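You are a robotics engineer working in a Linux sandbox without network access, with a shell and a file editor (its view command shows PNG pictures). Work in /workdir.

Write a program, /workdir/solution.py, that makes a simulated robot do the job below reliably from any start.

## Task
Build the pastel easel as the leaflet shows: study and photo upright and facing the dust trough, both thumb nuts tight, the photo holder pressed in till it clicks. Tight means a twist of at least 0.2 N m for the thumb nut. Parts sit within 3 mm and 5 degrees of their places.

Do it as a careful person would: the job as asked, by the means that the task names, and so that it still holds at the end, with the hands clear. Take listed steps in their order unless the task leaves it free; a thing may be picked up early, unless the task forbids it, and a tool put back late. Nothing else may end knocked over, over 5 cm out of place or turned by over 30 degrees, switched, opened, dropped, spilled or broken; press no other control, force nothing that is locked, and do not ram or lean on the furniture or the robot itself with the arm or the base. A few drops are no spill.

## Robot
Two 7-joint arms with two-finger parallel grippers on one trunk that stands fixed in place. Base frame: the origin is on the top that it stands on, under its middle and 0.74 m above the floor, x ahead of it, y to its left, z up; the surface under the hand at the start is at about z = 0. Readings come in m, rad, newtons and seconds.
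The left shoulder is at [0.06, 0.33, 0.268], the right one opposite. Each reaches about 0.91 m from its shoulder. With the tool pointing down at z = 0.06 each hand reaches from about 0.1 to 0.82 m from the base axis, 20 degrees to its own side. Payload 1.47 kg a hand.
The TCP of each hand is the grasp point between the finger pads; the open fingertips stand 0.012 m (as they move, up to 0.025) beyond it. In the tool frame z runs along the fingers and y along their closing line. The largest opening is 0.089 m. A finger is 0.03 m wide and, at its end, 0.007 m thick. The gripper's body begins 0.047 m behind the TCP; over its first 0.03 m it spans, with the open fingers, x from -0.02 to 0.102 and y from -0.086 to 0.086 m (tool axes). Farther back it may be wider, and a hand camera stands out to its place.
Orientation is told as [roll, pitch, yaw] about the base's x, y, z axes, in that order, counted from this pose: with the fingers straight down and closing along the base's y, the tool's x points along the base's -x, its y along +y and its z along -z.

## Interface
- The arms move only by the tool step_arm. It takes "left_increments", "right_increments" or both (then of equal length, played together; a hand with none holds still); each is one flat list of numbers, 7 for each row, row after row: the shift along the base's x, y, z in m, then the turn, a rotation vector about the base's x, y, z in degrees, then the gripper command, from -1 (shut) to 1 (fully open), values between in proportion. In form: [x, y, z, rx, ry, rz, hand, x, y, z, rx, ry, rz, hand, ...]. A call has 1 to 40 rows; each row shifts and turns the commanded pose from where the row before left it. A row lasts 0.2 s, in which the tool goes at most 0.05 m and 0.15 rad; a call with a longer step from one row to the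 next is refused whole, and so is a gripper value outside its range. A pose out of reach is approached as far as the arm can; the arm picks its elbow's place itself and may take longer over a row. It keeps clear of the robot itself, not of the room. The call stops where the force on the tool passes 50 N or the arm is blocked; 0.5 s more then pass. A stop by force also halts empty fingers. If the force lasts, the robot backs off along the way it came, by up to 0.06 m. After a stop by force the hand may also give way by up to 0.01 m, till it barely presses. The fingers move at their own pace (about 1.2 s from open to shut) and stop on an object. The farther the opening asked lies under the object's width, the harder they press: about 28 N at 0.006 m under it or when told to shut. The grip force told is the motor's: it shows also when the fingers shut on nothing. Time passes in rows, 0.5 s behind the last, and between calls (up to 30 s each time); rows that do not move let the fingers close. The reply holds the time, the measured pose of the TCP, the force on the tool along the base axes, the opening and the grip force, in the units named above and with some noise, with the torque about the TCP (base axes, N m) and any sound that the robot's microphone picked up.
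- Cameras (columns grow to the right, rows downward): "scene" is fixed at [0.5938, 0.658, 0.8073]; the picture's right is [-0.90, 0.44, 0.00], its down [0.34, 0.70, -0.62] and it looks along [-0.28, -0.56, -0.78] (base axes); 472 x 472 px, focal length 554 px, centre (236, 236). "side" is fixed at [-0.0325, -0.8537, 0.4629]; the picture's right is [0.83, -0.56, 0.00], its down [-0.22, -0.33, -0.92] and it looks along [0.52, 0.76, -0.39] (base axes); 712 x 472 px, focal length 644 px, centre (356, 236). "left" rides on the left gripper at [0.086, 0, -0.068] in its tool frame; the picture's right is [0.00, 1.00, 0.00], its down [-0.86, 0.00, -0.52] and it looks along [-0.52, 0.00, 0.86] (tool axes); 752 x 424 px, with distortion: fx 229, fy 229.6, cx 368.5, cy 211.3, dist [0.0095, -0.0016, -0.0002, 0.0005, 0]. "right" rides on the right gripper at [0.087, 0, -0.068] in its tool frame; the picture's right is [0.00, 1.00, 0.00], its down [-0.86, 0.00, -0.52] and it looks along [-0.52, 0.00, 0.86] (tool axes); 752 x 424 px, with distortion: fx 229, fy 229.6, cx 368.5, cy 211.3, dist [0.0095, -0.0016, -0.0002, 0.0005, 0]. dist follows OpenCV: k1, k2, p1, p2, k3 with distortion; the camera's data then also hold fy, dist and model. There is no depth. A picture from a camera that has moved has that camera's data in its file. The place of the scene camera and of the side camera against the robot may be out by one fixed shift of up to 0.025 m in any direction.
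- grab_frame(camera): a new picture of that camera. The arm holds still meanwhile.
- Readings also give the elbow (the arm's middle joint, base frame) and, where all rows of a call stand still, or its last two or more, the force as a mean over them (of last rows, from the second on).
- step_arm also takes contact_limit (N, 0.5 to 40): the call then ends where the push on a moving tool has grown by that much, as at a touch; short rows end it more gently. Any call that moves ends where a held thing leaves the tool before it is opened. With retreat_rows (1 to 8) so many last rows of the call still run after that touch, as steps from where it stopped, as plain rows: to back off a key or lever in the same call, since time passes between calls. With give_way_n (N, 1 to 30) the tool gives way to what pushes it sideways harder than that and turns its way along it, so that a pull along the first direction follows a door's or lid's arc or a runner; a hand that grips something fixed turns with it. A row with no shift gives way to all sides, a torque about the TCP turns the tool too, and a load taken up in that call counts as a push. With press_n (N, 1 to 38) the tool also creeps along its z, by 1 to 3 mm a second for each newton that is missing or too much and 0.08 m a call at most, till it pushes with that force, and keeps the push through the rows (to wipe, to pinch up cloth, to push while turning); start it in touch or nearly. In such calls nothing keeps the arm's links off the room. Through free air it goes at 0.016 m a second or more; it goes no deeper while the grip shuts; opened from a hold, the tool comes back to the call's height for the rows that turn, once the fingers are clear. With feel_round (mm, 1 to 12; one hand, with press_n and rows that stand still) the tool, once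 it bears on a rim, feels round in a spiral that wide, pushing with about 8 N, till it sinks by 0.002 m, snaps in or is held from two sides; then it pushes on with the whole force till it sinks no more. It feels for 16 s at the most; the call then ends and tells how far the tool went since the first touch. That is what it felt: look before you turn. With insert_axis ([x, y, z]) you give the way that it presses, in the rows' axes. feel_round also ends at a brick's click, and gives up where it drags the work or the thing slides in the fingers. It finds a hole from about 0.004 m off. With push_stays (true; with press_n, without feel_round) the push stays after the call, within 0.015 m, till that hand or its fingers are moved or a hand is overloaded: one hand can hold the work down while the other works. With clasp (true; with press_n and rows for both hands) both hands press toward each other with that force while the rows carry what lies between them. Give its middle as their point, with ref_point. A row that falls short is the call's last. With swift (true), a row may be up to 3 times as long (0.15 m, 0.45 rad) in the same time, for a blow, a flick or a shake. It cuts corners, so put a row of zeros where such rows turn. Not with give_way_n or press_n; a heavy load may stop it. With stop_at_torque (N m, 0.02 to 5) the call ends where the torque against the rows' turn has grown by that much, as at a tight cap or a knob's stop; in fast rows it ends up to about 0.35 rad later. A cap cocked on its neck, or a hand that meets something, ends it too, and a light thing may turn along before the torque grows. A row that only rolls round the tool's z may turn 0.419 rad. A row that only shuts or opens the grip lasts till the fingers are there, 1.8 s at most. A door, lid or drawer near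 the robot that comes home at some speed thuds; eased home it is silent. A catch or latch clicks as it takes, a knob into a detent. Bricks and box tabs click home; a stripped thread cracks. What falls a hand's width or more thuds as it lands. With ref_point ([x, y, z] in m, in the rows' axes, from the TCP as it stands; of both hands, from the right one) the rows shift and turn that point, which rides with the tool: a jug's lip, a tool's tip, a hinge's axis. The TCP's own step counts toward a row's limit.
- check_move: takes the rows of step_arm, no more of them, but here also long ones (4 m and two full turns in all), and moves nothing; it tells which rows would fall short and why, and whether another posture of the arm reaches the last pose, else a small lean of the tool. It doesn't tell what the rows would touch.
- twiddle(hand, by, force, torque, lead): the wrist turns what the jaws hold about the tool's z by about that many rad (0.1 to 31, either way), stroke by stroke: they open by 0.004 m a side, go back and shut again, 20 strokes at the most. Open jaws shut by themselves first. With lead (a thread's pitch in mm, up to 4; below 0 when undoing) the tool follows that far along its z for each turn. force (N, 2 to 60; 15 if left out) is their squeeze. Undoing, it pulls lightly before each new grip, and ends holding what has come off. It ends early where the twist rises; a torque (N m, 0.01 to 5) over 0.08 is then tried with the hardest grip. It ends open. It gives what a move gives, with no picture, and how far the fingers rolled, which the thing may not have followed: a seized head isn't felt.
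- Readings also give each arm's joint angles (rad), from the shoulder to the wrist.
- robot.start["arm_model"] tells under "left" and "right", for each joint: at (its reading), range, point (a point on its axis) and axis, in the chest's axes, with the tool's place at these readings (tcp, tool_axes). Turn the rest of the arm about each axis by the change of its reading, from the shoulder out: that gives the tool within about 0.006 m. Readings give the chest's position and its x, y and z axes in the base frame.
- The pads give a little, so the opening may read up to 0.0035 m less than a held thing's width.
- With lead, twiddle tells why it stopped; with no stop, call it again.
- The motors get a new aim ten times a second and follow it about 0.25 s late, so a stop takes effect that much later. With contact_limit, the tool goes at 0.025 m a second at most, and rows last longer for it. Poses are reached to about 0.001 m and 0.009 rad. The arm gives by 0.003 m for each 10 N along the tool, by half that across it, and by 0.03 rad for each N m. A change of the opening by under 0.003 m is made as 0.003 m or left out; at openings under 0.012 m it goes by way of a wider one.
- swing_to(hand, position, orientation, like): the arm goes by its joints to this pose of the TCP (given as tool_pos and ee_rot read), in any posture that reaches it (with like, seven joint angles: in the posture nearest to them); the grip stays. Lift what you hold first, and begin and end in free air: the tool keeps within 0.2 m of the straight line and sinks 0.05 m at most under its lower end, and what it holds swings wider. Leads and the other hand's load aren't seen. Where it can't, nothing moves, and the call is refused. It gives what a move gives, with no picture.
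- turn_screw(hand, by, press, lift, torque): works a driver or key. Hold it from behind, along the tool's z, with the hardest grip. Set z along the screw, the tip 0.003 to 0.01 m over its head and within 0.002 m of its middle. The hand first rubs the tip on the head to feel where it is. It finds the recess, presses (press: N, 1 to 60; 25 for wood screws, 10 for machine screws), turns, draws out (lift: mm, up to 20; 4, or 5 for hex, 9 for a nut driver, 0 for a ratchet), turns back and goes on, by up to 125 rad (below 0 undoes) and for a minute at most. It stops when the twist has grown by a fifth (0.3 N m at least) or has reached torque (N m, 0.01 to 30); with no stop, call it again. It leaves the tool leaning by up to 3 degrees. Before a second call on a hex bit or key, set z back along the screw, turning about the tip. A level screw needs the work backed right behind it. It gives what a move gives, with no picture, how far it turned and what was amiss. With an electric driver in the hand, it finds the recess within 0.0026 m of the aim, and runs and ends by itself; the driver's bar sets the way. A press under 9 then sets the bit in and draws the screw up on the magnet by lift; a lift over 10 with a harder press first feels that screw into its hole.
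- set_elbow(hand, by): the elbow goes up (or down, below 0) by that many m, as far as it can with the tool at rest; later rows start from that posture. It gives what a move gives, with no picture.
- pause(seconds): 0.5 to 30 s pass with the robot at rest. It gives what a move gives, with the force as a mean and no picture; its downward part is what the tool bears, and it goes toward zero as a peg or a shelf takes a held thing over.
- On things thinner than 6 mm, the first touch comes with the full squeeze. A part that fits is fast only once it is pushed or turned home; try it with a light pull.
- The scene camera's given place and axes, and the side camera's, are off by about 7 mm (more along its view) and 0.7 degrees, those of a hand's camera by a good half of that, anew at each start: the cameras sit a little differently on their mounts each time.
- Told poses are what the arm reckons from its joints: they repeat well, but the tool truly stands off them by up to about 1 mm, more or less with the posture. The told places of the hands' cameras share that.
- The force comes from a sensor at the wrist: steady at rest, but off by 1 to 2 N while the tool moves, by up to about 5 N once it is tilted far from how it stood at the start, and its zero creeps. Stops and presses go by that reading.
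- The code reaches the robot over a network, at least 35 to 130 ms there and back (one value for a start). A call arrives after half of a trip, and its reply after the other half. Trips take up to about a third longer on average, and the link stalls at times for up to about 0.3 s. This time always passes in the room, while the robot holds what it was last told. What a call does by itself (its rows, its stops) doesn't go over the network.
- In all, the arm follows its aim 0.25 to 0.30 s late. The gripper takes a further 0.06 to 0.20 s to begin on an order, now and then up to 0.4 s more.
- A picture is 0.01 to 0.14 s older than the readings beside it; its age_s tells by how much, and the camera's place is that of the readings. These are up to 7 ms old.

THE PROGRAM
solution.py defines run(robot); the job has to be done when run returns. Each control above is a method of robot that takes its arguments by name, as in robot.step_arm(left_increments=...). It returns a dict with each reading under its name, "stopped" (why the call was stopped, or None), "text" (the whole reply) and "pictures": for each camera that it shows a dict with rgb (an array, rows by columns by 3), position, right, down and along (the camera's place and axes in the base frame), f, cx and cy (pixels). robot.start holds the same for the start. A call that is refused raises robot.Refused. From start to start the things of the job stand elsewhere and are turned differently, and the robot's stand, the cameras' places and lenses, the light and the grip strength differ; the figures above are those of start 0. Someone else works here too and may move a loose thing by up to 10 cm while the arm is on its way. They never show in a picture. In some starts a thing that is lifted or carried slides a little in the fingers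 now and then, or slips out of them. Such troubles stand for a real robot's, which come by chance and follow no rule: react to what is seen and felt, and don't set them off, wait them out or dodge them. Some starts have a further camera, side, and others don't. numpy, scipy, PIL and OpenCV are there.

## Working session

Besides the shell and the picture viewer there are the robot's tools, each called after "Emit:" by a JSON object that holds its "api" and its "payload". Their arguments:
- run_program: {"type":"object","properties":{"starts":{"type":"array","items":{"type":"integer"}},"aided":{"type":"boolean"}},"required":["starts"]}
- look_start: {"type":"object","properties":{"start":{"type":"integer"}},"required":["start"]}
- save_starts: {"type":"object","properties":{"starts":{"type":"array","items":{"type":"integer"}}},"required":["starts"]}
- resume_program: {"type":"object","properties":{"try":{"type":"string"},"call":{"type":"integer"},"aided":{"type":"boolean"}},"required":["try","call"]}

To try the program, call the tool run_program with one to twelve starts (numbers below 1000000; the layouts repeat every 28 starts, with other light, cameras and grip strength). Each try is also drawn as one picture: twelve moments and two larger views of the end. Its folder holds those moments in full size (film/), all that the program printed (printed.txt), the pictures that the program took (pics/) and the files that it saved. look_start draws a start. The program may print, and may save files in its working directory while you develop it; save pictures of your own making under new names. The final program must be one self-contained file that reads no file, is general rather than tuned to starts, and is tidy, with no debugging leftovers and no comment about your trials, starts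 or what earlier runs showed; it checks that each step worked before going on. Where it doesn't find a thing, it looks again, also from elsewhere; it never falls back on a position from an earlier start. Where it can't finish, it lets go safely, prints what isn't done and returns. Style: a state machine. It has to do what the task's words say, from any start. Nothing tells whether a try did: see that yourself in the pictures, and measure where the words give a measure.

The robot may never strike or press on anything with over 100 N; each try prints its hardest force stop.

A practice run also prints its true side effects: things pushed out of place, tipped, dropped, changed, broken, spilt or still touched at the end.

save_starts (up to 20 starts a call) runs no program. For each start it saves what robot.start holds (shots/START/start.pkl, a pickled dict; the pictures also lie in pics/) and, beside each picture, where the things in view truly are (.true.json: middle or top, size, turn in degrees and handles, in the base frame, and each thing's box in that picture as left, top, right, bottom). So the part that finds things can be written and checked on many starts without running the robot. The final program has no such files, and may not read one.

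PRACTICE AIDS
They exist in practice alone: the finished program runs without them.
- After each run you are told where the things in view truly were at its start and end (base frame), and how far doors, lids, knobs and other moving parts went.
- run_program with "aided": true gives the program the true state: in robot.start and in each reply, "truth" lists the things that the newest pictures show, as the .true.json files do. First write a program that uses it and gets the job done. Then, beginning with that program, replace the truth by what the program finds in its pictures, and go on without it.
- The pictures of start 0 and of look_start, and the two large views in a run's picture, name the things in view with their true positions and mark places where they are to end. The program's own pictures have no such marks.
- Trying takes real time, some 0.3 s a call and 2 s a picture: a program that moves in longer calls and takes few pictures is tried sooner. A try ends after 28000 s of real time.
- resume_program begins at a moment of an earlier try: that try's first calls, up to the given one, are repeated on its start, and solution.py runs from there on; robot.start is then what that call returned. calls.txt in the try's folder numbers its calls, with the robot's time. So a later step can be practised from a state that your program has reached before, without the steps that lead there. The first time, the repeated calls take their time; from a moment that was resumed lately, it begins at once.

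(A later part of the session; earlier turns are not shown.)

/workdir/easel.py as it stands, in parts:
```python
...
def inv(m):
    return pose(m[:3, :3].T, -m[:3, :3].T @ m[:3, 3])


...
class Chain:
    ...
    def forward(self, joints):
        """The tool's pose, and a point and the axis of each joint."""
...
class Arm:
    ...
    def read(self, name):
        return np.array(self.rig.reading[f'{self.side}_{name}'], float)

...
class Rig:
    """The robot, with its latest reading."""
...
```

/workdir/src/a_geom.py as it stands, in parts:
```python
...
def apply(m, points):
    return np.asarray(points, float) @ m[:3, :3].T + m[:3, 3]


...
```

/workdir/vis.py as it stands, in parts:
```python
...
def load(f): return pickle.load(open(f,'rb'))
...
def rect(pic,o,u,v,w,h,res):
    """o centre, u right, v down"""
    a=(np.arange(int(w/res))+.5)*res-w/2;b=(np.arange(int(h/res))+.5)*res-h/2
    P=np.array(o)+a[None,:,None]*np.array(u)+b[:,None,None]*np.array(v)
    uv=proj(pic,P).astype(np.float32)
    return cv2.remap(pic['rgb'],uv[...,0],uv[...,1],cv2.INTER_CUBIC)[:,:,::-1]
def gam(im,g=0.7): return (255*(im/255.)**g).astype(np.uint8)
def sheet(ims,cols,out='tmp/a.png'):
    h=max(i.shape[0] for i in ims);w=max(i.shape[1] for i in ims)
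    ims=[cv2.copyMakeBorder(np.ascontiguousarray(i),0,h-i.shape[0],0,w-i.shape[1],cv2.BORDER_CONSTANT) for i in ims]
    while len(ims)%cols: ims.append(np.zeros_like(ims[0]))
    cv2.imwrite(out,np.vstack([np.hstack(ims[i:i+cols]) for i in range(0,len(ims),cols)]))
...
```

```bash
cd /workdir; cat src/c_fit.py src/e_arm.py
```

```text
# ---------------------------------------------------------------- seeing: fitting shapes to pictures

class View:
    """One picture, with the pose that the arm told for its camera and for its tool."""

    def __init__(self, picture, mount, tool=None, gap=0.0):
        self.rgb = np.asarray(picture['rgb'], np.float32)
        self.soft = cv2.GaussianBlur(self.rgb, (0, 0), 0.6)
        axes = np.array([picture['right'], picture['down'], picture['along']], float).T
        self.told = pose(Rotation.from_matrix(axes).as_matrix(), picture['position'])
        self.focal = np.array([picture['f'], picture.get('fy', picture['f'])], float)
        self.centre = np.array([picture['cx'], picture['cy']], float)
        self.dist = np.array(picture.get('dist', np.zeros(5)), float)
        self.mount, self.tool = mount, tool
        self.fingers = None if tool is None else finger_shape(round(gap / MM))

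    @property
    def camera(self):
        return self.told @ twist(self.mount.offset)

    def pixels(self, q):
        """Pixels of points given in the camera's frame."""
        xy = np.clip(q[..., :2] / np.maximum(q[..., 2:], 1e-3), -2.2, 2.2)
        x, y = xy[..., 0], xy[..., 1]
        k1, k2, p1, p2, k3 = self.dist
        r2 = x * x + y * y
        s = 1 + r2 * (k1 + r2 * (k2 + r2 * k3))
        bent = np.stack([x * s + 2 * p1 * x * y + p2 * (r2 + 2 * x * x),
                         y * s + p1 * (r2 + 2 * y * y) + 2 * p2 * x * y], -1)
        return bent * self.focal + self.centre

    def project(self, points):
        return self.pixels(apply(inv(self.camera), points))

    def shows(self, points, others=()):
        """Which points lie in the picture and are hidden neither by the fingers nor by the others."""
        camera = self.camera
        q = apply(inv(camera), points)
        uv = self.pixels(q)
        height, width = self.rgb.shape[:2]
        ok = (q[:, 2] > 0.02) & (uv > 4).all(1) & (uv[:, 0] < width - 5) & (uv[:, 1] < height - 5)
        screens = [(o.shape, o.world(self), 0.5 * MM) for o in others]
        if self.fingers is not None:
            screens.append((self.fingers, self.tool, 0.0))
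        for shape, where, grow in screens:
            if ok.any():
                back = inv(where)
                ok[ok] = ~shape.hides(apply(back, points[ok]), apply(back, camera[:3, 3]), grow)
        return ok

    def sample(self, uv, image=None):
        uv = np.asarray(uv, np.float32)
        flat = uv.reshape(-1, uv.shape[-2], 2)
        image = self.soft if image is None else image
        out = cv2.remap(image, flat, None, cv2.INTER_LINEAR, borderMode=cv2.BORDER_REPLICATE)
        return out.reshape(uv.shape[:-1] + image.shape[2:])


class Mount:
    """How a camera truly sits against its told pose."""

    def __init__(self):
        self.offset = np.zeros(6)
        self.spread = np.array([5 * MM] * 3 + [0.6 * DEG] * 3)


class Body:
    """A shape at a pose that is known within spread (shifts and turns on the axes of the frame about).
    The pose is in the base frame or, for a thing in the hand, in the tool's frame."""

    def __init__(self, shape, where, spread=None, held=False, about=None):
        self.shape, self.prior, self.held = shape, where, held
        self.spread = None if spread is None else np.array(spread, float) * ([MM] * 3 + [DEG] * 3)
        self.about = where if about is None else about
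        self.offset = np.zeros(6)
        self.support, self.count, self.doubt = 0.0, 0, None

    @property
    def pose(self):
        return self.about @ twist(self.offset) @ inv(self.about) @ self.prior

    def world(self, view):
        return view.tool @ self.pose if self.held else self.pose


def visible_edges(body, view, others):
    """The body's edge samples that the view shows well: points (own frame), normals in the picture,
    and which way the picture must darken along the normal (0 where it may go either way)."""
    where, camera = body.world(view), view.camera
    eye = apply(inv(where), camera[:3, 3])
    rows = body.shape.outline(eye)
    rows = rows[~body.shape.hides(rows[:, 0], eye, -0.02 * MM)]
    rows = rows[view.shows(apply(where, rows[:, 0]), [o for o in others if o is not body])]
    to_camera = inv(camera) @ where
    points = rows[:, 0]
    uv = view.pixels(apply(to_camera, points))
    ways = view.pixels(apply(to_camera, points[:, None] + rows[:, 1:] * [[MM], [1], [1], [MM]])) - uv[:, None]
    normal = unit(ways[:, 0, ::-1] * [1, -1])
    across = (ways[:, 1:] * normal[:, None]).sum(-1)
    keep = np.linalg.norm(ways[:, 0], axis=1) > 0.12
    for face, other in ((2, 3), (3, 2)):
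        seen = ((eye - points) * rows[:, other]).sum(1) < 0
        keep &= ~(seen & (np.abs(across[:, face - 2]) < 1.6) & (np.abs(across[:, face - 2]) > 0.4))
    return points[keep], normal[keep], np.sign(across[keep, 2])


def edge_profiles(view, uv, normal, dark, reach):
    """How strongly the colour changes across each sample, in half pixels along its normal: as it is, and
    against the brightness there."""
    steps = np.arange(-2 * reach - 2, 2 * reach + 3) * 0.5
    tangent = normal[:, ::-1] * [1, -1]
    colours = sum(view.sample(uv[:, None] + side * tangent[:, None] + steps[:, None] * normal[:, None])
                  for side in (-0.8, 0, 0.8)) / 3
    change = colours[:, 2:] - colours[:, :-2]
    light = change.mean(-1)
    strength = np.sqrt(light ** 2 + 3 * change.var(-1))
    strength = np.where(light * dark[:, None] > 0, 0.3 * strength, strength)
    return strength, strength / (colours[:, 1:-1].mean(-1) + 15)


def find_edges(view, uv, normal, dark, reach):
    """For each sample: how far along its normal the picture's edge lies (pixels), and how clear it is."""
    strength, contrast = edge_profiles(view, uv, normal, dark, reach)
    left, mid, right = strength[:, :-2], strength[:, 1:-1], strength[:, 2:]
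    steps = np.arange(-2 * reach, 2 * reach + 1) * 0.5
    clear = contrast[:, 1:-1] ** 2 / (contrast[:, 1:-1] ** 2 + 0.035 ** 2) * ((mid >= left) & (mid > right))
    best = (clear * contrast[:, 1:-1] ** 0.25 * np.exp(-0.5 * (steps / (0.7 * reach)) ** 2)).argmax(1)
    at = np.arange(len(uv)), best
    fine = 0.5 * (left[at] - right[at]) / np.minimum(left[at] - 2 * mid[at] + right[at], -1e-6)
    return steps[best] + 0.5 * np.clip(fine, -0.5, 0.5), clear[at]


def fit(bodies, views, others=(), reaches=(5, 4, 3, 2, 2, 2), calibrate=False):
    """Moves the bodies (and, to calibrate, the cameras' mounts) till their edges lie on those of the
    pictures. Each body is left with its support: the share of its visible edges that were found."""
    free = [b for b in bodies if b.spread is not None]
    if calibrate:
        free += list({id(v.mount): v.mount for v in views}.values())
    column = {id(f): 6 * i for i, f in enumerate(free)}
    slack = np.zeros((len(views), 3))
    spread = np.concatenate([f.spread for f in free] + [np.full(slack.size, ARM_ERROR if len(views) > 1 else 1e-6)])
    scene = list(bodies) + list(others)
    for step, reach in enumerate(reaches):
        if step % 3 == 0:
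            samples = [(b, k, visible_edges(b, v, scene)) for b in bodies for k, v in enumerate(views)]
        normal_matrix = np.diag(spread ** -2.0)
        gradient = -np.concatenate([f.offset for f in free] + [slack.ravel()]) / spread ** 2
        tally = {id(b): np.zeros(2) for b in bodies}
        for body, k, (points, normal, dark) in samples:
            view = views[k]
            if len(points) < 3:
                continue
            camera = view.camera
            world = apply(body.world(view), points)
            q = apply(inv(camera), world + (0 if body.held else slack[k]))
            miss, clear = find_edges(view, view.pixels(q), normal, dark, reach)
            tally[id(body)] += (clear * np.exp(-0.5 * (miss / 0.9) ** 2)).sum(), len(points)
            n = normal * view.focal
            by_camera = np.column_stack([n, -(n * q[:, :2]).sum(1) / q[:, 2]]) / q[:, 2:]
            by_world = by_camera @ camera[:3, :3].T
            rows = np.zeros((len(points), len(spread)))
            if id(body) in column:
                about = (view.tool @ body.about if body.held else body.about)
                by_own = by_world @ about[:3, :3]
                arm = apply(inv(about), world) - body.offset[:3]
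                rows[:, column[id(body)]:][:, :6] = np.hstack([by_own, np.cross(arm, by_own)])
            if calibrate:
                rows[:, column[id(view.mount)]:][:, :6] = -np.hstack([by_camera, np.cross(q, by_camera)])
            if not body.held:
                rows[:, 6 * len(free) + 3 * k:][:, :3] = by_world
            weight = clear / (1 + (miss / (0.25 * reach)) ** 2) / EDGE_ERROR ** 2
            normal_matrix += rows.T @ (rows * weight[:, None])
            gradient += rows.T @ (weight * miss)
        covariance = np.linalg.inv(normal_matrix)
        change = covariance @ gradient
        for f in free:
            f.offset = f.offset + change[column[id(f)]:][:6]
        slack += change[6 * len(free):].reshape(-1, 3)
    for body in bodies:
        found, body.count = tally[id(body)]
        body.support = found / max(body.count, 1)
        if id(body) in column:
            body.doubt = np.sqrt(np.diag(covariance))[column[id(body)]:][:6]


# ---------------------------------------------------------------- the arms

STEP, TURN_STEP = 1.0 * MM, 0.009


class Setback(Exception):
    """A step did not go as it should."""


def hand_pose(position, yaw, lean=(0, 0, 0)):
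    """A tool pose: fingers down, turned by yaw, then leant by a rotation vector."""
    return shift(*position) @ turn(lean, 1) @ turn(Z, yaw) @ DOWN


class Chain:
    """An arm's joints, to foresee its posture along a way."""

    def __init__(self, model, chest):
        self.zero, self.limits = np.array(model['at']), np.array(model['range'])
        self.points = apply(chest, model['point'])
        self.axes = unit(np.array(model['axis']) @ chest[:3, :3].T)
        self.tool = chest @ pose(Rotation.from_matrix(np.array(model['tool_axes']).T).as_matrix(), model['tcp'])
        self.shoulder = self.points[0]

    def forward(self, joints):
        """The tool's pose, and a point and the axis of each joint."""
        rot, pos = np.eye(3), np.zeros(3)
        points, axes = np.empty((7, 3)), np.empty((7, 3))
        for k, (point, axis, angle) in enumerate(zip(self.points, self.axes, joints - self.zero)):
            points[k], axes[k] = rot @ point + pos, rot @ axis
            rot = rot @ cv2.Rodrigues(axis * angle)[0]
            pos = points[k] - rot @ point
        return pose(rot, pos) @ self.tool, points, axes

    def follow(self, joints, way):
        """The joint angles at each pose of a way, moving them as little as may be; None if out of reach."""
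        out = []
        for goal in way:
            for _ in range(12):
                tool, points, axes = self.forward(joints)
                miss = np.concatenate([goal[:3, 3] - tool[:3, 3], cv2.Rodrigues(goal[:3, :3] @ tool[:3, :3].T)[0][:, 0]])
                if norm(miss[:3]) < 2 * MM and norm(miss[3:]) < 0.01:
                    break
                jacobian = np.vstack([np.cross(axes, tool[:3, 3] - points).T, axes.T])
                change = jacobian.T @ np.linalg.solve(jacobian @ jacobian.T + 1e-4 * np.eye(6), miss)
                joints = joints + change * min(1.0, 0.4 / np.abs(change).max())
            else:
                return None
            if self.leeway(joints) < 0:
                return None
            out.append(joints)
        return out

    def leeway(self, joints):
        """The least angle left to any joint's end."""
        return float(np.minimum(joints - self.limits[:, 0], self.limits[:, 1] - joints).min())

    def polar(self, tool):
        """A pose as bearing and distance from the shoulder, height, yaw and lean."""
        x, y, _ = tool[:3, 3] - self.shoulder
        lean = unit(np.cross(-Z, tool[:3, 2])) * math.acos(np.clip(-tool[2, 2], -1, 1))
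        yaw = heading(turn(lean, -1) @ tool @ DOWN)
        return np.array([math.atan2(y, x), math.hypot(x, y), tool[2, 3], yaw, lean[0], lean[1]])

    def arcs(self, start, goal):
        """Ways round the shoulder from start to goal, the wrist turning the short way and the long way."""
        a, b = self.polar(start), self.polar(goal)
        short = wrap(b[3] - b[0] - a[3] + a[0])
        for wrist in (short, short - math.copysign(2 * math.pi, short)):
            b[3] = a[3] + b[0] - a[0] + wrist
            d = np.abs(b - a)
            count = 1 + int(max(math.hypot(d[0] * max(a[1], b[1]), d[1]) / 0.03, (d[3] + norm(d[4:])) / 0.14))
            yield [hand_pose((self.shoulder[0] + r * math.cos(bearing), self.shoulder[1] + r * math.sin(bearing), z),
                             yaw, (lx, ly, 0)) for bearing, r, z, yaw, lx, ly in np.linspace(a, b, count + 1)]


class Arm:
    """One arm with its hand and camera."""

    def __init__(self, rig, side):
        self.rig, self.side = rig, side
        self.sign = 1 if side == 'left' else -1
        start = rig.reading
        chest = pose(np.array(start['chest axes']).T, start['chest position'])
        self.chain = Chain(rig.robot.start['arm_model'][side], chest)
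        self.mount = Mount()
        self.grip = 1.0
        self.load = None

    def read(self, name):
        return np.array(self.rig.reading[f'{self.side}_{name}'], float)

    @property
    def pose(self):
        return pose(Rotation.from_euler('xyz', self.read('ee_rot')).as_matrix(), self.read('tool_pos')) @ DOWN

    @property
    def gap(self):
        return float(self.read('finger_gap'))

    @property
    def joints(self):
        return self.read('joint angles')

    @property
    def force(self):
        return self.read('ft_force')

    def rows(self, way, pace=0.045, still=0):
        """The rows of step_arm that lead along a way of poses, at pace m a row at most."""
        rows, here = [], self.pose
        for goal in way:
            distance, angle = apart(goal, here)
            count = max(1, math.ceil(max(distance / pace, angle / 0.145) - 1e-6))
            step = np.concatenate([goal[:3, 3] - here[:3, 3], rotvec(goal @ inv(here)) / DEG]) / count
            rows += [[*map(float, step), self.grip]] * count
            here = goal
        return rows + [[0.0] * 6 + [self.grip]] * still

    def play(self, rows, **options):
        """Plays rows; returns why they were stopped, or None."""
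        for k in range(0, len(rows), 40):
            flat = [x for row in rows[k:k + 40] for x in row]
            stopped = self.rig.call('step_arm', **{f'{self.side}_increments': flat}, **options)['stopped']
            if stopped:
                return stopped
        return None

    def move(self, *way, pace=0.045, still=1, **options):
        return self.play(self.rows(way, pace, still), **options)

    def can_follow(self, way):
        """Asks the robot whether it can go along a way."""
        picks = np.unique(np.linspace(0, len(way) - 1, min(len(way), 40)).round().astype(int))
        rows, here = [], self.pose
        for goal in (way[k] for k in picks):
            rows += [*map(float, goal[:3, 3] - here[:3, 3]), *map(float, rotvec(goal @ inv(here)) / DEG), self.grip]
            here = goal
        return 'fall short' not in self.rig.robot.check_move(**{f'{self.side}_increments': rows})['text']

    def set_gap(self, gap):
        self.grip = float(np.clip(2 * gap / FULL_GAP - 1, -1, 1))
        self.play(self.rows([], still=1))

    def look(self):
        picture = self.rig.robot.grab_frame(camera=self.side)['pictures'][self.side]
        return View(picture, self.mount, self.pose, self.gap)


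class Rig:
    """The robot, with its latest reading."""

    def __init__(self, robot):
        self.robot, self.reading = robot, robot.start
        self.left, self.right = Arm(self, 'left'), Arm(self, 'right')
        self.arms = self.left, self.right

    def call(self, name, **arguments):
        self.reading = getattr(self.robot, name)(**arguments)
        return self.reading

    def other(self, arm):
        return self.right if arm is self.left else self.left
```

```bash
cd /workdir; cat solution.py vis.py dv.py; ls runs; ls runs/009_start3
```

```text
import sys,os,time,pickle
sys.path.insert(0,'/workdir')
from easel import *
def run(robot):
    t0=time.time()
    rig=Rig(robot); log=[]; pics=[]
    def go(arm,goal):
        for way in arm.chain.arcs(arm.pose,goal):
            q=arm.chain.follow(arm.joints,way)
            if q is not None: break
        else:
            print('no way'); return
        ok=arm.can_follow(way[1:])
        if not ok: print(robot.check_move(**{arm.side+'_increments':sum(arm.rows(way[1:])[:40],[])})['text'])
        q0=arm.joints
        st=arm.move(*way[1:],still=2)
        log.append((arm.side,q0,way,arm.joints))
        print(arm.side,ok,st,np.round(q[-1]-arm.joints,2),np.round(arm.joints,2),np.round(apart(arm.pose,goal),3))
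    def look(arm,tag):
        pic=robot.grab_frame(camera=arm.side)['pictures'][arm.side]
        pics.append(dict(tag=tag,side=arm.side,pic=pic,tool=arm.pose,gap=arm.gap,joints=arm.joints,other=rig.other(arm).joints))
    base=[t for t in robot.start['truth'] if t['name']=='easel base'][0]['centre']
    for a in rig.arms:
        if a.pose[2,3]<0.33: a.move(shift(z=0.33-a.pose[2,3])@a.pose,still=0)
    def park(a): go(a,hand_pose((0.27,0.62*a.sign,0.36),a.sign*150*DEG))
    park(rig.right)
    for a in rig.arms:
        s=a.sign
        for y,yaw in ((0.47,250),(0.36,90),(0.17,90),(0.0,90)):
            go(a,hand_pose((0.33,s*y,0.33),s*yaw*DEG)); look(a,'survey')
        az=a.chain.polar(shift(*base))[0]
        for rel in (60,180,300):
            go(a,hand_pose((base[0],base[1],0.235),az+s*rel*DEG)); look(a,'cal')
        if a is rig.left: park(a)
    pickle.dump(dict(pics=pics,log=log,start={k:v for k,v in robot.start.items()}),open('data.pkl','wb'))
    print(time.time()-t0)
import cv2,numpy as np,pickle
def load(f): return pickle.load(open(f,'rb'))
def proj(pic,P):
    P=np.asarray(P,float)
    Rm=np.array([pic['right'],pic['down'],pic['along']])
    Q=(P-pic['position'])@Rm.T
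    x=Q[...,0]/Q[...,2];y=Q[...,1]/Q[...,2]
    if 'dist' in pic:
        k1,k2,p1,p2,k3=pic['dist'];r2=x*x+y*y
        s=1+k1*r2+k2*r2*r2+k3*r2**3
        x,y=x*s+2*p1*x*y+p2*(r2+2*x*x),y*s+p1*(r2+2*y*y)+2*p2*x*y
    return np.stack([pic['cx']+pic['f']*x,pic['cy']+pic.get('fy',pic['f'])*y],-1)
def rect(pic,o,u,v,w,h,res):
    """o centre, u right, v down"""
    a=(np.arange(int(w/res))+.5)*res-w/2;b=(np.arange(int(h/res))+.5)*res-h/2
    P=np.array(o)+a[None,:,None]*np.array(u)+b[:,None,None]*np.array(v)
    uv=proj(pic,P).astype(np.float32)
    return cv2.remap(pic['rgb'],uv[...,0],uv[...,1],cv2.INTER_CUBIC)[:,:,::-1]
def gam(im,g=0.7): return (255*(im/255.)**g).astype(np.uint8)
def sheet(ims,cols,out='tmp/a.png'):
    h=max(i.shape[0] for i in ims);w=max(i.shape[1] for i in ims)
    ims=[cv2.copyMakeBorder(np.ascontiguousarray(i),0,h-i.shape[0],0,w-i.shape[1],cv2.BORDER_CONSTANT) for i in ims]
    while len(ims)%cols: ims.append(np.zeros_like(ims[0]))
    cv2.imwrite(out,np.vstack([np.hstack(ims[i:i+cols]) for i in range(0,len(ims),cols)]))
def up(im,s): return cv2.resize(np.ascontiguousarray(im),None,fx=s,fy=s,interpolation=cv2.INTER_CUBIC)
from easel import *
from vis import load,gam,up,sheet,rect
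from devlib import rpy2R
NOM=shift(0.0867,0,-0.068)@turn(Y,-31.13*DEG)@turn(Z,90*DEG)
def mkview(f,mounts,hand=None):
    d=load(f);pic=d['pic'];rd=d['read']
    if 'left_tool_pos' not in rd:
        v=View(pic,mounts[hand]);v.tool=v.told@inv(NOM);v.fingers=finger_shape(89);return v
    hand=hand or d['hand'] or min(('left','right'),key=lambda h:norm(np.array(rd[h+'_tool_pos'])-pic['position']))
    return View(pic,mounts[hand],pose(rpy2R(rd[hand+'_ee_rot']),rd[hand+'_tool_pos']),rd[hand+'_finger_gap'])
def draw(view,bodies,others=(),s=2,crop=None,g=0.7):
    im=gam(up(view.rgb[:,:,::-1].astype(np.uint8),s),g)
    alluv=[]
    for b in bodies:
        p,n,dk=visible_edges(b,view,list(bodies)+list(others))
        if len(p)<3: continue
        uv=view.project(apply(b.world(view),p));alluv.append(uv)
        m,c=find_edges(view,uv,n,dk,2)
        for (u,v),mm,cc in zip(uv,m,c):
            col=(0,255,0) if abs(mm)<0.6 and cc>0.4 else (0,255,255) if cc>0.4 and abs(mm)<1.2 else (0,0,255)
            cv2.circle(im,(int(round(((u+.5)*s-.5)*16)),int(round(((v+.5)*s-.5)*16))),16,col,-1,cv2.LINE_AA,4)
    if crop and alluv:
        a=np.concatenate(alluv);lo=np.maximum((a.min(0)-crop)*s,0).astype(int);hi=((a.max(0)+crop)*s).astype(int)
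        im=im[lo[1]:hi[1],lo[0]:hi[0]]
    return im[::-1,::-1]
def at(x,y,z,yaw): return shift(x,y,z)@turn(Z,yaw*DEG)
def fmt(T): return f"{np.round(T[:3,3]*1000,1)} {np.round(Rotation.from_matrix(T[:3,:3]).as_euler('xyz',degrees=True),2)}"
def fo(o): return np.round(o/([MM]*3+[DEG]*3),2)
def tune(make,params,body,views,others=(),rounds=3):
    """least squares on shape params"""
    params=dict(params)
    for it in range(rounds):
        body.shape=make(**params); 
        if body.spread is not None: fit([body],views,others,reaches=(3,2,2))
        A=[];b=[];W=[]
        for v in views:
            where=body.world(v);eye=apply(inv(where),v.camera[:3,3])
            p,n,dk=visible_edges(body,v,others)
            if len(p)<3: continue
            o0=body.shape.outline(eye)[:,0]
            idx=np.array([np.abs(o0-x).sum(1).argmin() for x in p])
            uv=v.project(apply(where,p));m,c=find_edges(v,uv,n,dk,3 if it==0 else 2)
            cols=[]
            for k in params:
                for e in (1e-3,-1e-3):
                    o1=make(**{**params,k:params[k]+e}).outline(eye)[:,0] if (k,e,id(v)) else None
                    if len(o1)==len(o0): break
                cols.append(((v.project(apply(where,o1[idx]))-uv)*n).sum(1)/e if len(o1)==len(o0) else np.zeros(len(p)))
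            A.append(np.array(cols).T);b.append(m);W.append(c/(1+(m/0.8)**2))
        A=np.concatenate(A);b=np.concatenate(b);W=np.concatenate(W)
        H=A.T@(A*W[:,None])+np.eye(len(params))*0.1
        d=np.linalg.solve(H,A.T@(W*b))
        for k,x in zip(params,d): params[k]+=x
    body.shape=make(**params)
    return {k:round(float(x),2) for k,x in params.items()}
002_start1
004_start12
005_start10
006_start11
007_start11
008_start11
009_start17
009_start18
009_start3
009_start4
calls.txt
data.pkl
film
film.png
pics
printed.txt
solution.py
```

```bash
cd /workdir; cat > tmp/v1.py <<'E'
import sys; sys.path.insert(0,'/workdir')
from vis import *
d=load('runs/009_start3/data.pkl')
ims=[p['pic']['rgb'][:,:,::-1] for p in d['pics']]
sheet(ims[:7]+[d['start']['pictures']['scene']['rgb'][:424,:,::-1]],2,'tmp/a.png'); sheet(ims[7:],2,'tmp/b.png')
for t in d['start']['truth']: print(t)
E
python tmp/v1.py
```

```text
{'name': 'easel base', 'centre': [0.257, 0.056, 0.015], 'size': [0.3, 0.16, 0.03], 'yaw': -6.0, 'tilt': 0, 'foot_top_z': [0.0, 0.03]}
{'name': 'grooved post', 'centre': [0.437, 0.487, 0.104], 'size': [0.026, 0.028, 0.196], 'yaw': -101.0, 'tilt': 0, 'foot_top_z': [0.006, 0.202]}
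{'name': 'hand rest fork', 'centre': [0.373, 0.499, 0.046], 'size': [0.016, 0.026, 0.072], 'yaw': -101.0, 'tilt': 0, 'foot_top_z': [0.01, 0.082]}
{'name': 'grooved post', 'centre': [0.425, 0.428, 0.104], 'size': [0.026, 0.028, 0.196], 'yaw': 79.0, 'tilt': 0, 'foot_top_z': [0.006, 0.202]}
{'name': 'hand rest fork', 'centre': [0.364, 0.45, 0.046], 'size': [0.016, 0.026, 0.072], 'yaw': -101.0, 'tilt': 0, 'foot_top_z': [0.01, 0.082]}
{'name': 'mounted sunset study', 'centre': [0.492, 0.4, 0.066], 'size': [0.19, 0.005, 0.12], 'yaw': -101.0, 'tilt': 2, 'foot_top_z': [0.006, 0.126]}
{'name': 'ledge rail', 'centre': [0.325, -0.101, 0.026], 'size': [0.19, 0.022, 0.028], 'yaw': -5.0, 'tilt': 0, 'foot_top_z': [0.012, 0.04]}
{'name': 'top rail', 'centre': [0.32, -0.158, 0.019], 'size': [0.244, 0.028, 0.014], 'yaw': -5.0, 'tilt': 0, 'foot_top_z': [0.012, 0.026]}
{'name': 'small photo card', 'centre': [0.432, 0.353, 0.044], 'size': [0.087, 0.002, 0.06], 'yaw': -101.0, 'tilt': 1, 'foot_top_z': [0.014, 0.074]}
{'name': 'dust trough', 'centre': [0.32, -0.351, 0.011], 'size': [0.17, 0.032, 0.022], 'yaw': 176.0, 'tilt': 0, 'foot_top_z': [0.0, 0.022]}
{'name': 'red hand rest stick', 'centre': [0.31, -0.275, 0.018], 'size': [0.28, 0.012, 0.012], 'yaw': -5.0, 'tilt': 13, 'foot_top_z': [0.011, 0.025]}
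{'name': 'thumb nut', 'centre': [0.348, 0.397, 0.033], 'size': [0.027, 0.027, 0.014], 'yaw': -101.0, 'tilt': 0, 'foot_top_z': [0.026, 0.04]}
{'name': 'thumb nut', 'centre': [0.339, 0.348, 0.033], 'size': [0.027, 0.027, 0.014], 'yaw': -101.0, 'tilt': 0, 'foot_top_z': [0.026, 0.04]}
{'name': 'photo holder', 'centre': [0.291, 0.245, 0.008], 'size': [0.032, 0.016, 0.033], 'yaw': 46.0, 'tilt': 90, 'foot_top_z': [0.0, 0.016]}
{'name': 'grey batten rest', 'centre': [0.318, -0.186, 0.009], 'size': [0.21, 0.128, 0.018], 'yaw': -95.0, 'tilt': 0, 'foot_top_z': [0.0, 0.018]}
{'name': 'grey parts stand', 'centre': [0.418, 0.414, 0.017], 'size': [0.214, 0.18, 0.034], 'yaw': -101.0, 'tilt': 0, 'foot_top_z': [0.0, 0.034]}
```

View /workdir/tmp/a.png

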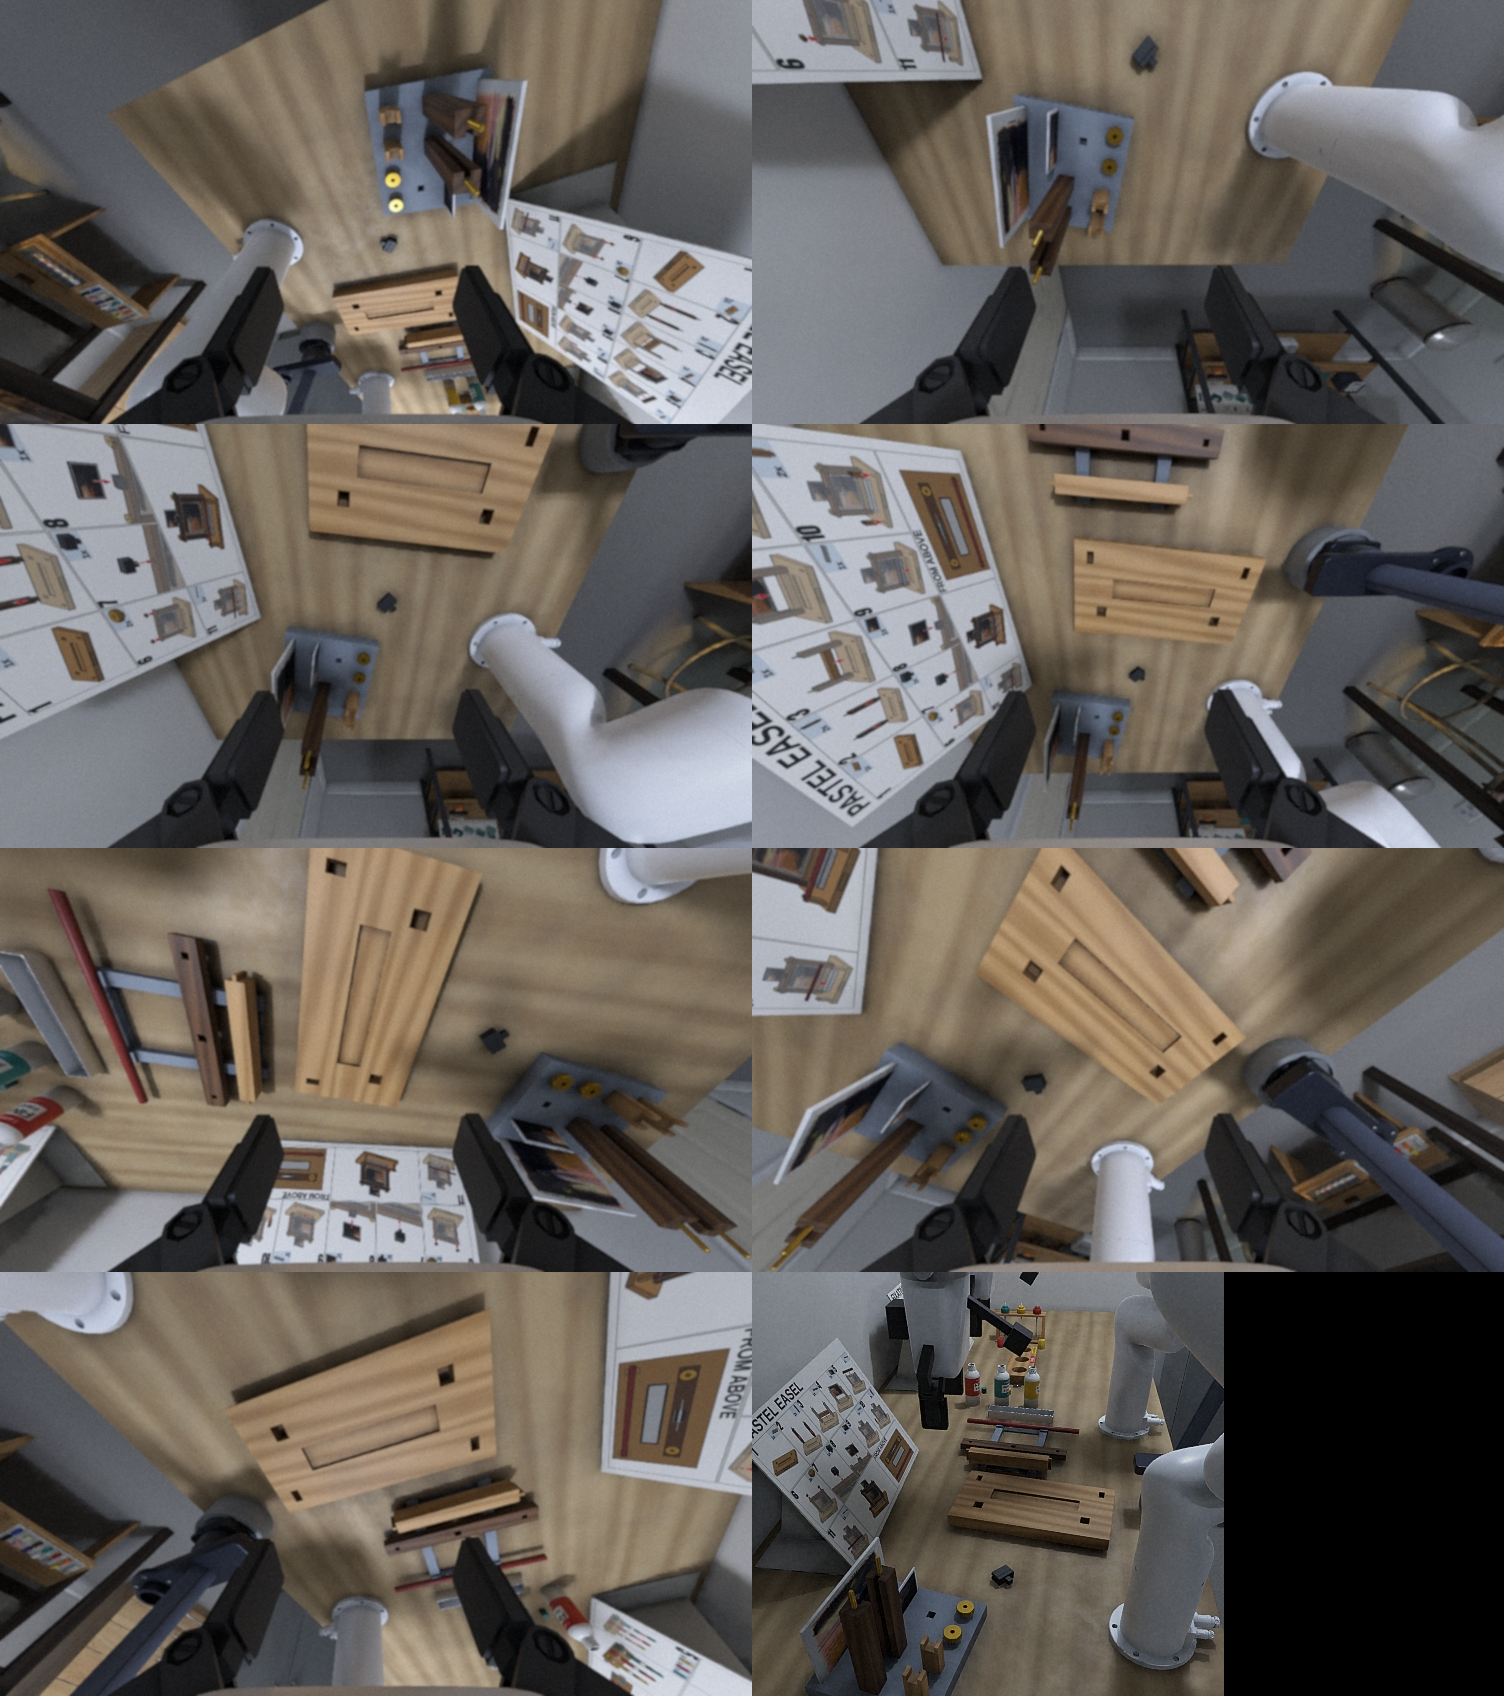

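View /workdir/tmp/b.png

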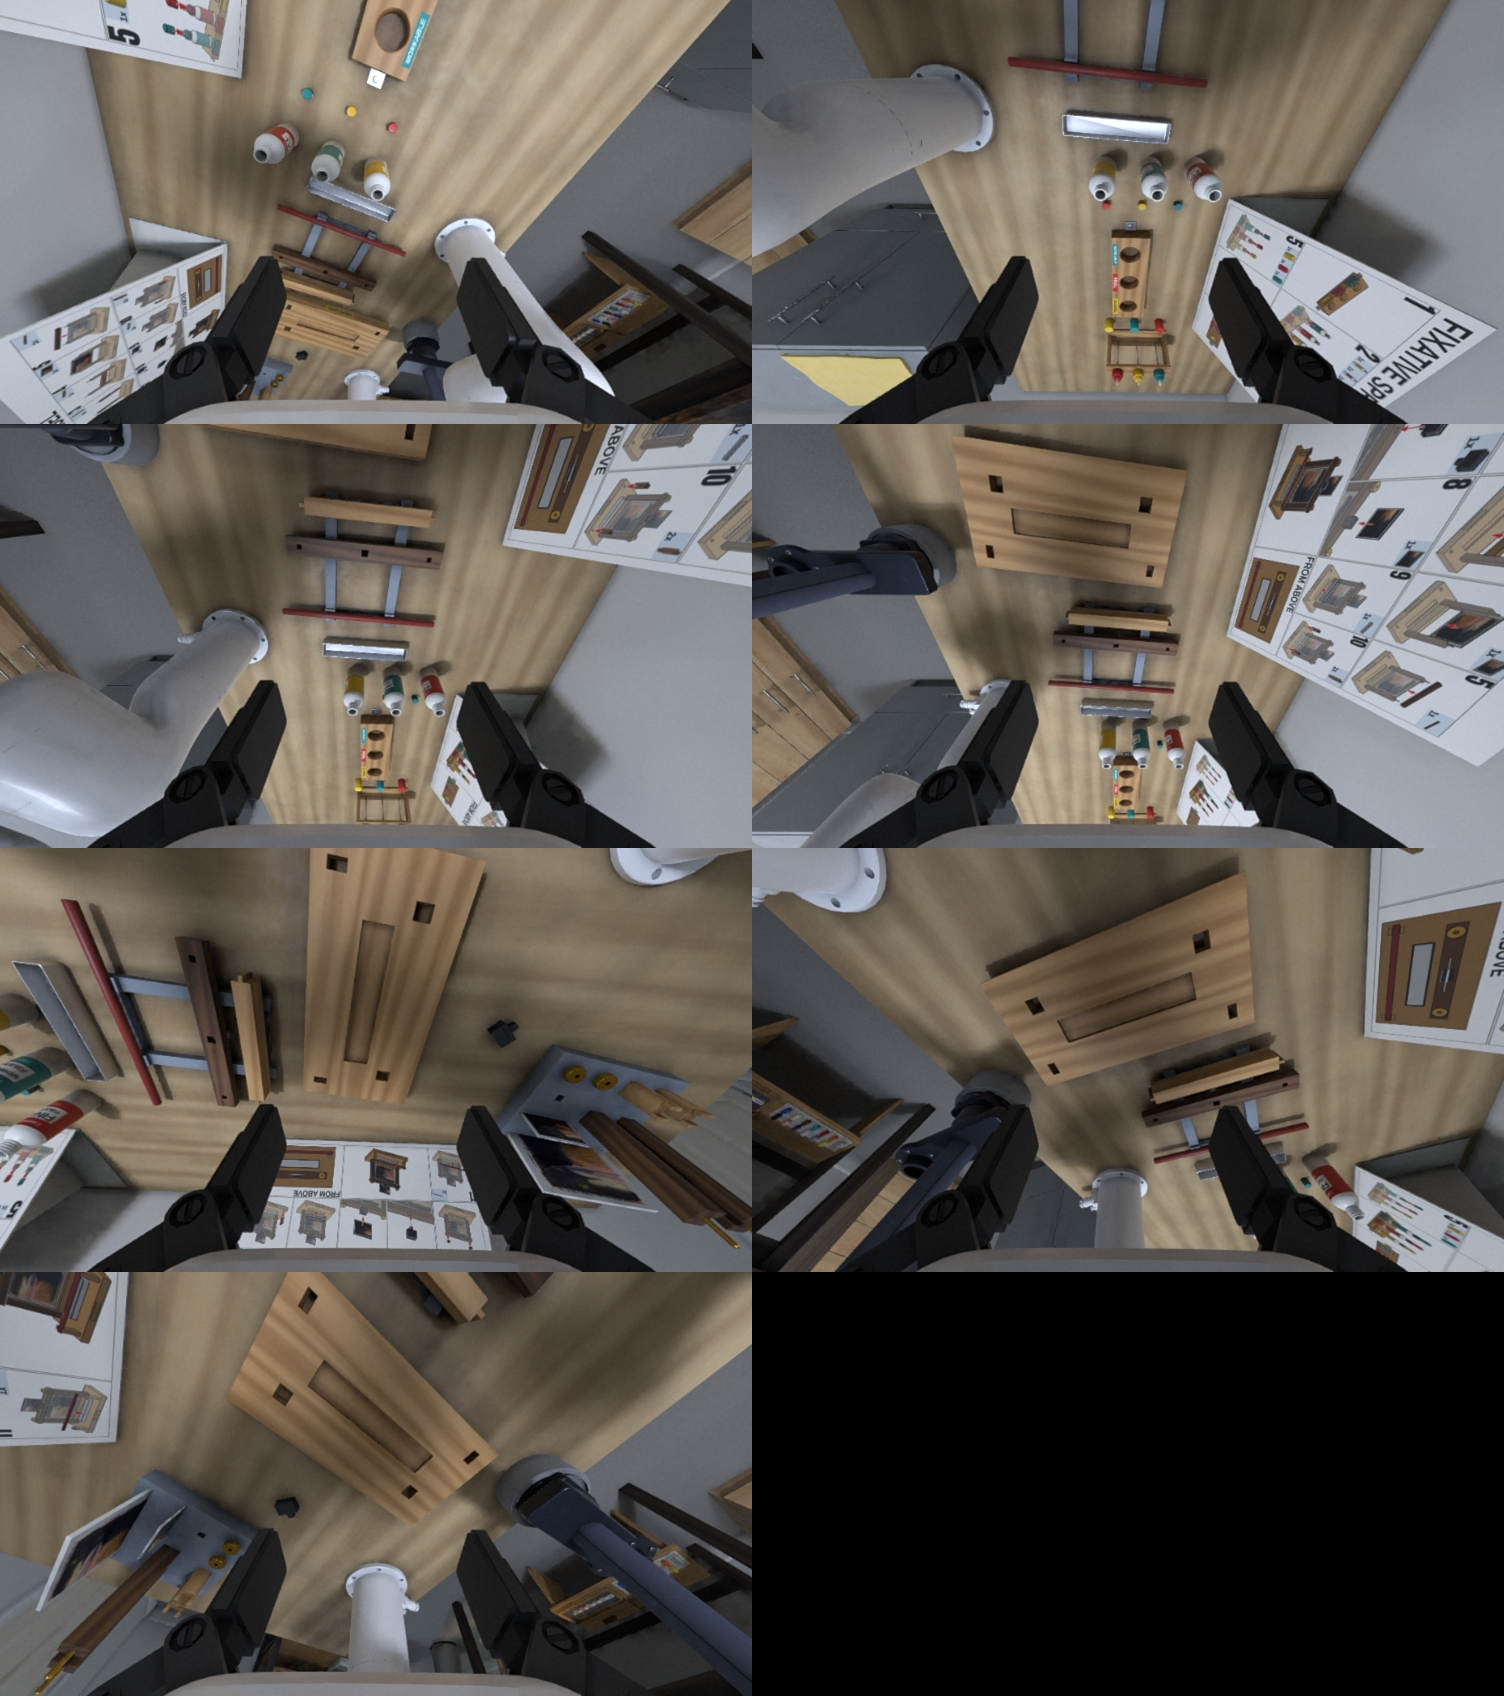

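```bash
cd /workdir; cat > tmp/v2.py <<'E'
import sys; sys.path.insert(0,'/workdir')
from dv import *
d=load('runs/009_start3/data.pkl');s=d['start']
np.set_printoptions(precision=4,suppress=True)
print(s.keys())
class R: start=s
rig=Rig(R)
c=rig.left.chain
T,p,a=c.forward(rig.left.joints);print(apply(inv(T),p));print(p);print(a);print(c.limits)
print(open('runs/009_start3/calls.txt').read()[:1500])
print(s['text'][:1500])
E
python tmp/v2.py; cat devlib.py | head -40
```

```text
dict_keys(['stopped', 'text', 'time_s', 'left_tool_pos', 'left_ee_rot', 'left_ft_force', 'left_ft_torque', 'left_finger_gap', 'left_grip_force', 'left_joint angles', 'left_elbow', 'right_tool_pos', 'right_ee_rot', 'right_ft_force', 'right_ft_torque', 'right_finger_gap', 'right_grip_force', 'right_joint angles', 'right_elbow', 'chest position', 'chest axes', 'truth', 'pictures', 'arm_model'])
[[ 0.308   0.0482  0.0712]
 [ 0.308   0.0482  0.0712]
 [ 0.3983  0.2311 -0.1392]
 [ 0.3571  0.2174 -0.1688]
 [ 0.0618  0.0443 -0.2468]
 [ 0.0618  0.0443 -0.2468]
 [-0.0001 -0.     -0.1498]]
[[ 0.06    0.33    0.2681]
 [ 0.06    0.33    0.2681]
 [-0.0303  0.5125  0.4788]
 [ 0.0109  0.4987  0.5084]
 [ 0.3064  0.3256  0.586 ]
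 [ 0.3064  0.3256  0.586 ]
 [ 0.3681  0.2814  0.4888]]
[[ 0.      0.     -1.    ]
 [ 0.8964  0.4432  0.    ]
 [ 0.308  -0.6227 -0.7193]
 [ 0.5389  0.7372 -0.4076]
 [-0.8123  0.5829 -0.0199]
 [ 0.583   0.8125  0.0011]
 [ 0.0005 -0.0018  1.    ]]
[[-3.0543  3.0543]
 [-2.0246  2.0595]
 [-3.0543  3.0543]
 [-0.0524  3.1591]
 [-3.0543  3.0543]
 [-1.6581  3.1067]
 [-3.0543  3.0543]]
1 0.8 s step_arm
2 1.1 s check_move
3 6.6 s step_arm
4 6.7 s check_move
5 14.2 s step_arm
6 14.3 s grab_frame
7 14.4 s check_move
8 19.5 s step_arm
9 19.6 s grab_frame
10 19.7 s check_move
11 22.2 s step_arm
12 22.3 s grab_frame
13 22.4 s check_move
14 25.0 s step_arm
15 25.1 s grab_frame
16 25.3 s check_move
17 28.6 s step_arm
18 28.7 s grab_frame
19 28.8 s check_move
20 32.9 s step_arm
21 33.0 s grab_frame
22 33.1 s check_move
23 37.4 s step_arm
24 37.5 s grab_frame
25 37.6 s check_move
26 43.3 s step_arm
27 43.4 s check_move
28 47.0 s step_arm
29 47.1 s grab_frame
30 47.3 s check_move
31 52.3 s step_arm
32 52.4 s grab_frame
33 52.5 s check_move
34 55.0 s step_arm
35 55.1 s grab_frame
36 55.2 s check_move
37 57.7 s step_arm
38 57.8 s grab_frame
39 57.9 s check_move
40 61.4 s step_arm
41 61.5 s grab_frame
42 61.7 s check_move
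43 65.7 s step_arm
44 65.8 s grab_frame
45 66.0 s check_move
46 70.2 s step_arm
47 70.3 s grab_frame

time_s: 0.0
left_tool_pos: [0.3676, 0.2813, 0.3388]
left_ee_rot: [0.0, 0.002, 0.0]
left_ft_force: [0.0, 0.0, 0.0]
left_ft_torque: [0.0, 0.0, 0.0]
left_finger_gap: 0.0888
left_grip_force: 0.0
left_joint angles: [1.112, -0.768, -0.627, 2.213, -0.421, 1.592, -2.519]
left_elbow: [0.0112, 0.499, 0.508]
right_tool_pos: [0.3834, -0.0795, 0.3292]
right_ee_rot: [0.0, 0.0, 0.0]
right_ft_force: [0.0, 0.0, 0.0]
right_ft_torque: [0.0, 0.0, 0.0]
right_finger_gap: 0.0888
right_grip_force: 0.1
right_joint angles: [0.75, -0.237, -0.08, 2.0, -0.019, 1.379, -2.466]
right_elbow: [0.05, -0.3451, 0.5651]
chest position: [0.0001, 0.0, 0.2681]
chest axes: [[1.0, 0.0004, 0.0], [-0.0004, 1.0, 0.0], [0.0, 0.0, 1.0]]
import numpy as np, cv2, pickle, os, math
from scipy.spatial.transform import Rotation as Rot
R0=np.diag([-1.,1.,-1.])
def rpy2R(r): return Rot.from_euler('xyz',r).as_matrix()@R0
def R2rpy(R): return Rot.from_matrix(R@R0.T).as_euler('xyz')
def Rz(a): return Rot.from_euler('z',a,degrees=True).as_matrix()
def Ry(a): return Rot.from_euler('y',a,degrees=True).as_matrix()
def Rx(a): return Rot.from_euler('x',a,degrees=True).as_matrix()
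def down(yaw,pitch=0,roll=0): return Rz(yaw)@Ry(pitch)@Rx(roll)@R0
class Dev:
    def __init__(s,robot):
        s.r=robot; s.last=robot.start; s.g={'left':1,'right':1}; s.n=0
    def pose(s,h): return np.array(s.last[h+'_tool_pos']),rpy2R(s.last[h+'_ee_rot'])
    def move(s,h,p=None,R=None,g=None,step=0.04,rstep=0.13,**kw):
        p0,Ra=s.pose(h)
        p=p0 if p is None else np.array(p,float); R=Ra if R is None else R
        if g is not None: s.g[h]=g
        rv=Rot.from_matrix(R@Ra.T).as_rotvec()
        n=max(1,int(math.ceil(max(np.linalg.norm(p-p0)/step,np.linalg.norm(rv)/rstep))))
        row=list((p-p0)/n)+list(np.degrees(rv)/n)+[s.g[h]]
        while n>0:
            k=min(n,40); n-=k
            s.last=s.r.step_arm(**{h+'_increments':[float(x) for x in row*k]},**kw)
            if s.last['stopped']: print('STOP',s.last['stopped']); break
        q,Rq=s.pose(h)
        print(h,'at',q,'err',np.round((q-p)*1000,1),np.round(np.degrees(Rot.from_matrix(Rq@R.T).as_rotvec()),2),'F',s.last[h+'_ft_force'],'gap',s.last[h+'_finger_gap'],'t',s.last['time_s'])
        return s.last
    def snap(s,cam,name):
        r=s.r.grab_frame(camera=cam)
        pic=r['pictures'][cam]
        cv2.imwrite(f'{name}.png',pic['rgb'][:,:,::-1])
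        pickle.dump({'pic':pic,'truth':r.get('truth'),'hand':cam,'read':{k:v for k,v in s.last.items() if k not in('pictures','truth')}},open(f'{name}.pkl','wb'))
        return r
CAM=np.array([0.086,0,-0.068]); ALONG=np.array([-0.5166,0,0.8562])
def view(T,dist,yaw,pitch=0):
    R=down(yaw,pitch)
    C=np.array(T)-dist*(R@ALONG)
    return C-R@CAM,R
```

```bash
cd /workdir; cat > tmp/v3.py <<'E'
import sys; sys.path.insert(0,'/workdir')
from dv import *
ims=[]
for st in (3,4,17,18):
    d=load(f'runs/009_start{st}/data.pkl')
    for k in (3,10):
        im=gam(rect(d['pics'][k]['pic'],(0.05,0,0),(0,-1,0),(-1,0,0),0.9,0.3,0.001)).copy()
        for x in range(0,300,50): cv2.line(im,(0,x),(900,x),(0,0,255) if x==200 else (0,255,0),1)
        for y in range(0,900,50): cv2.line(im,(y,0),(y,300),(0,0,255) if y==450 else (0,255,0),1)
        ims.append(im)
sheet(ims,2)
E
python tmp/v3.py
```

```text
(no output)
```

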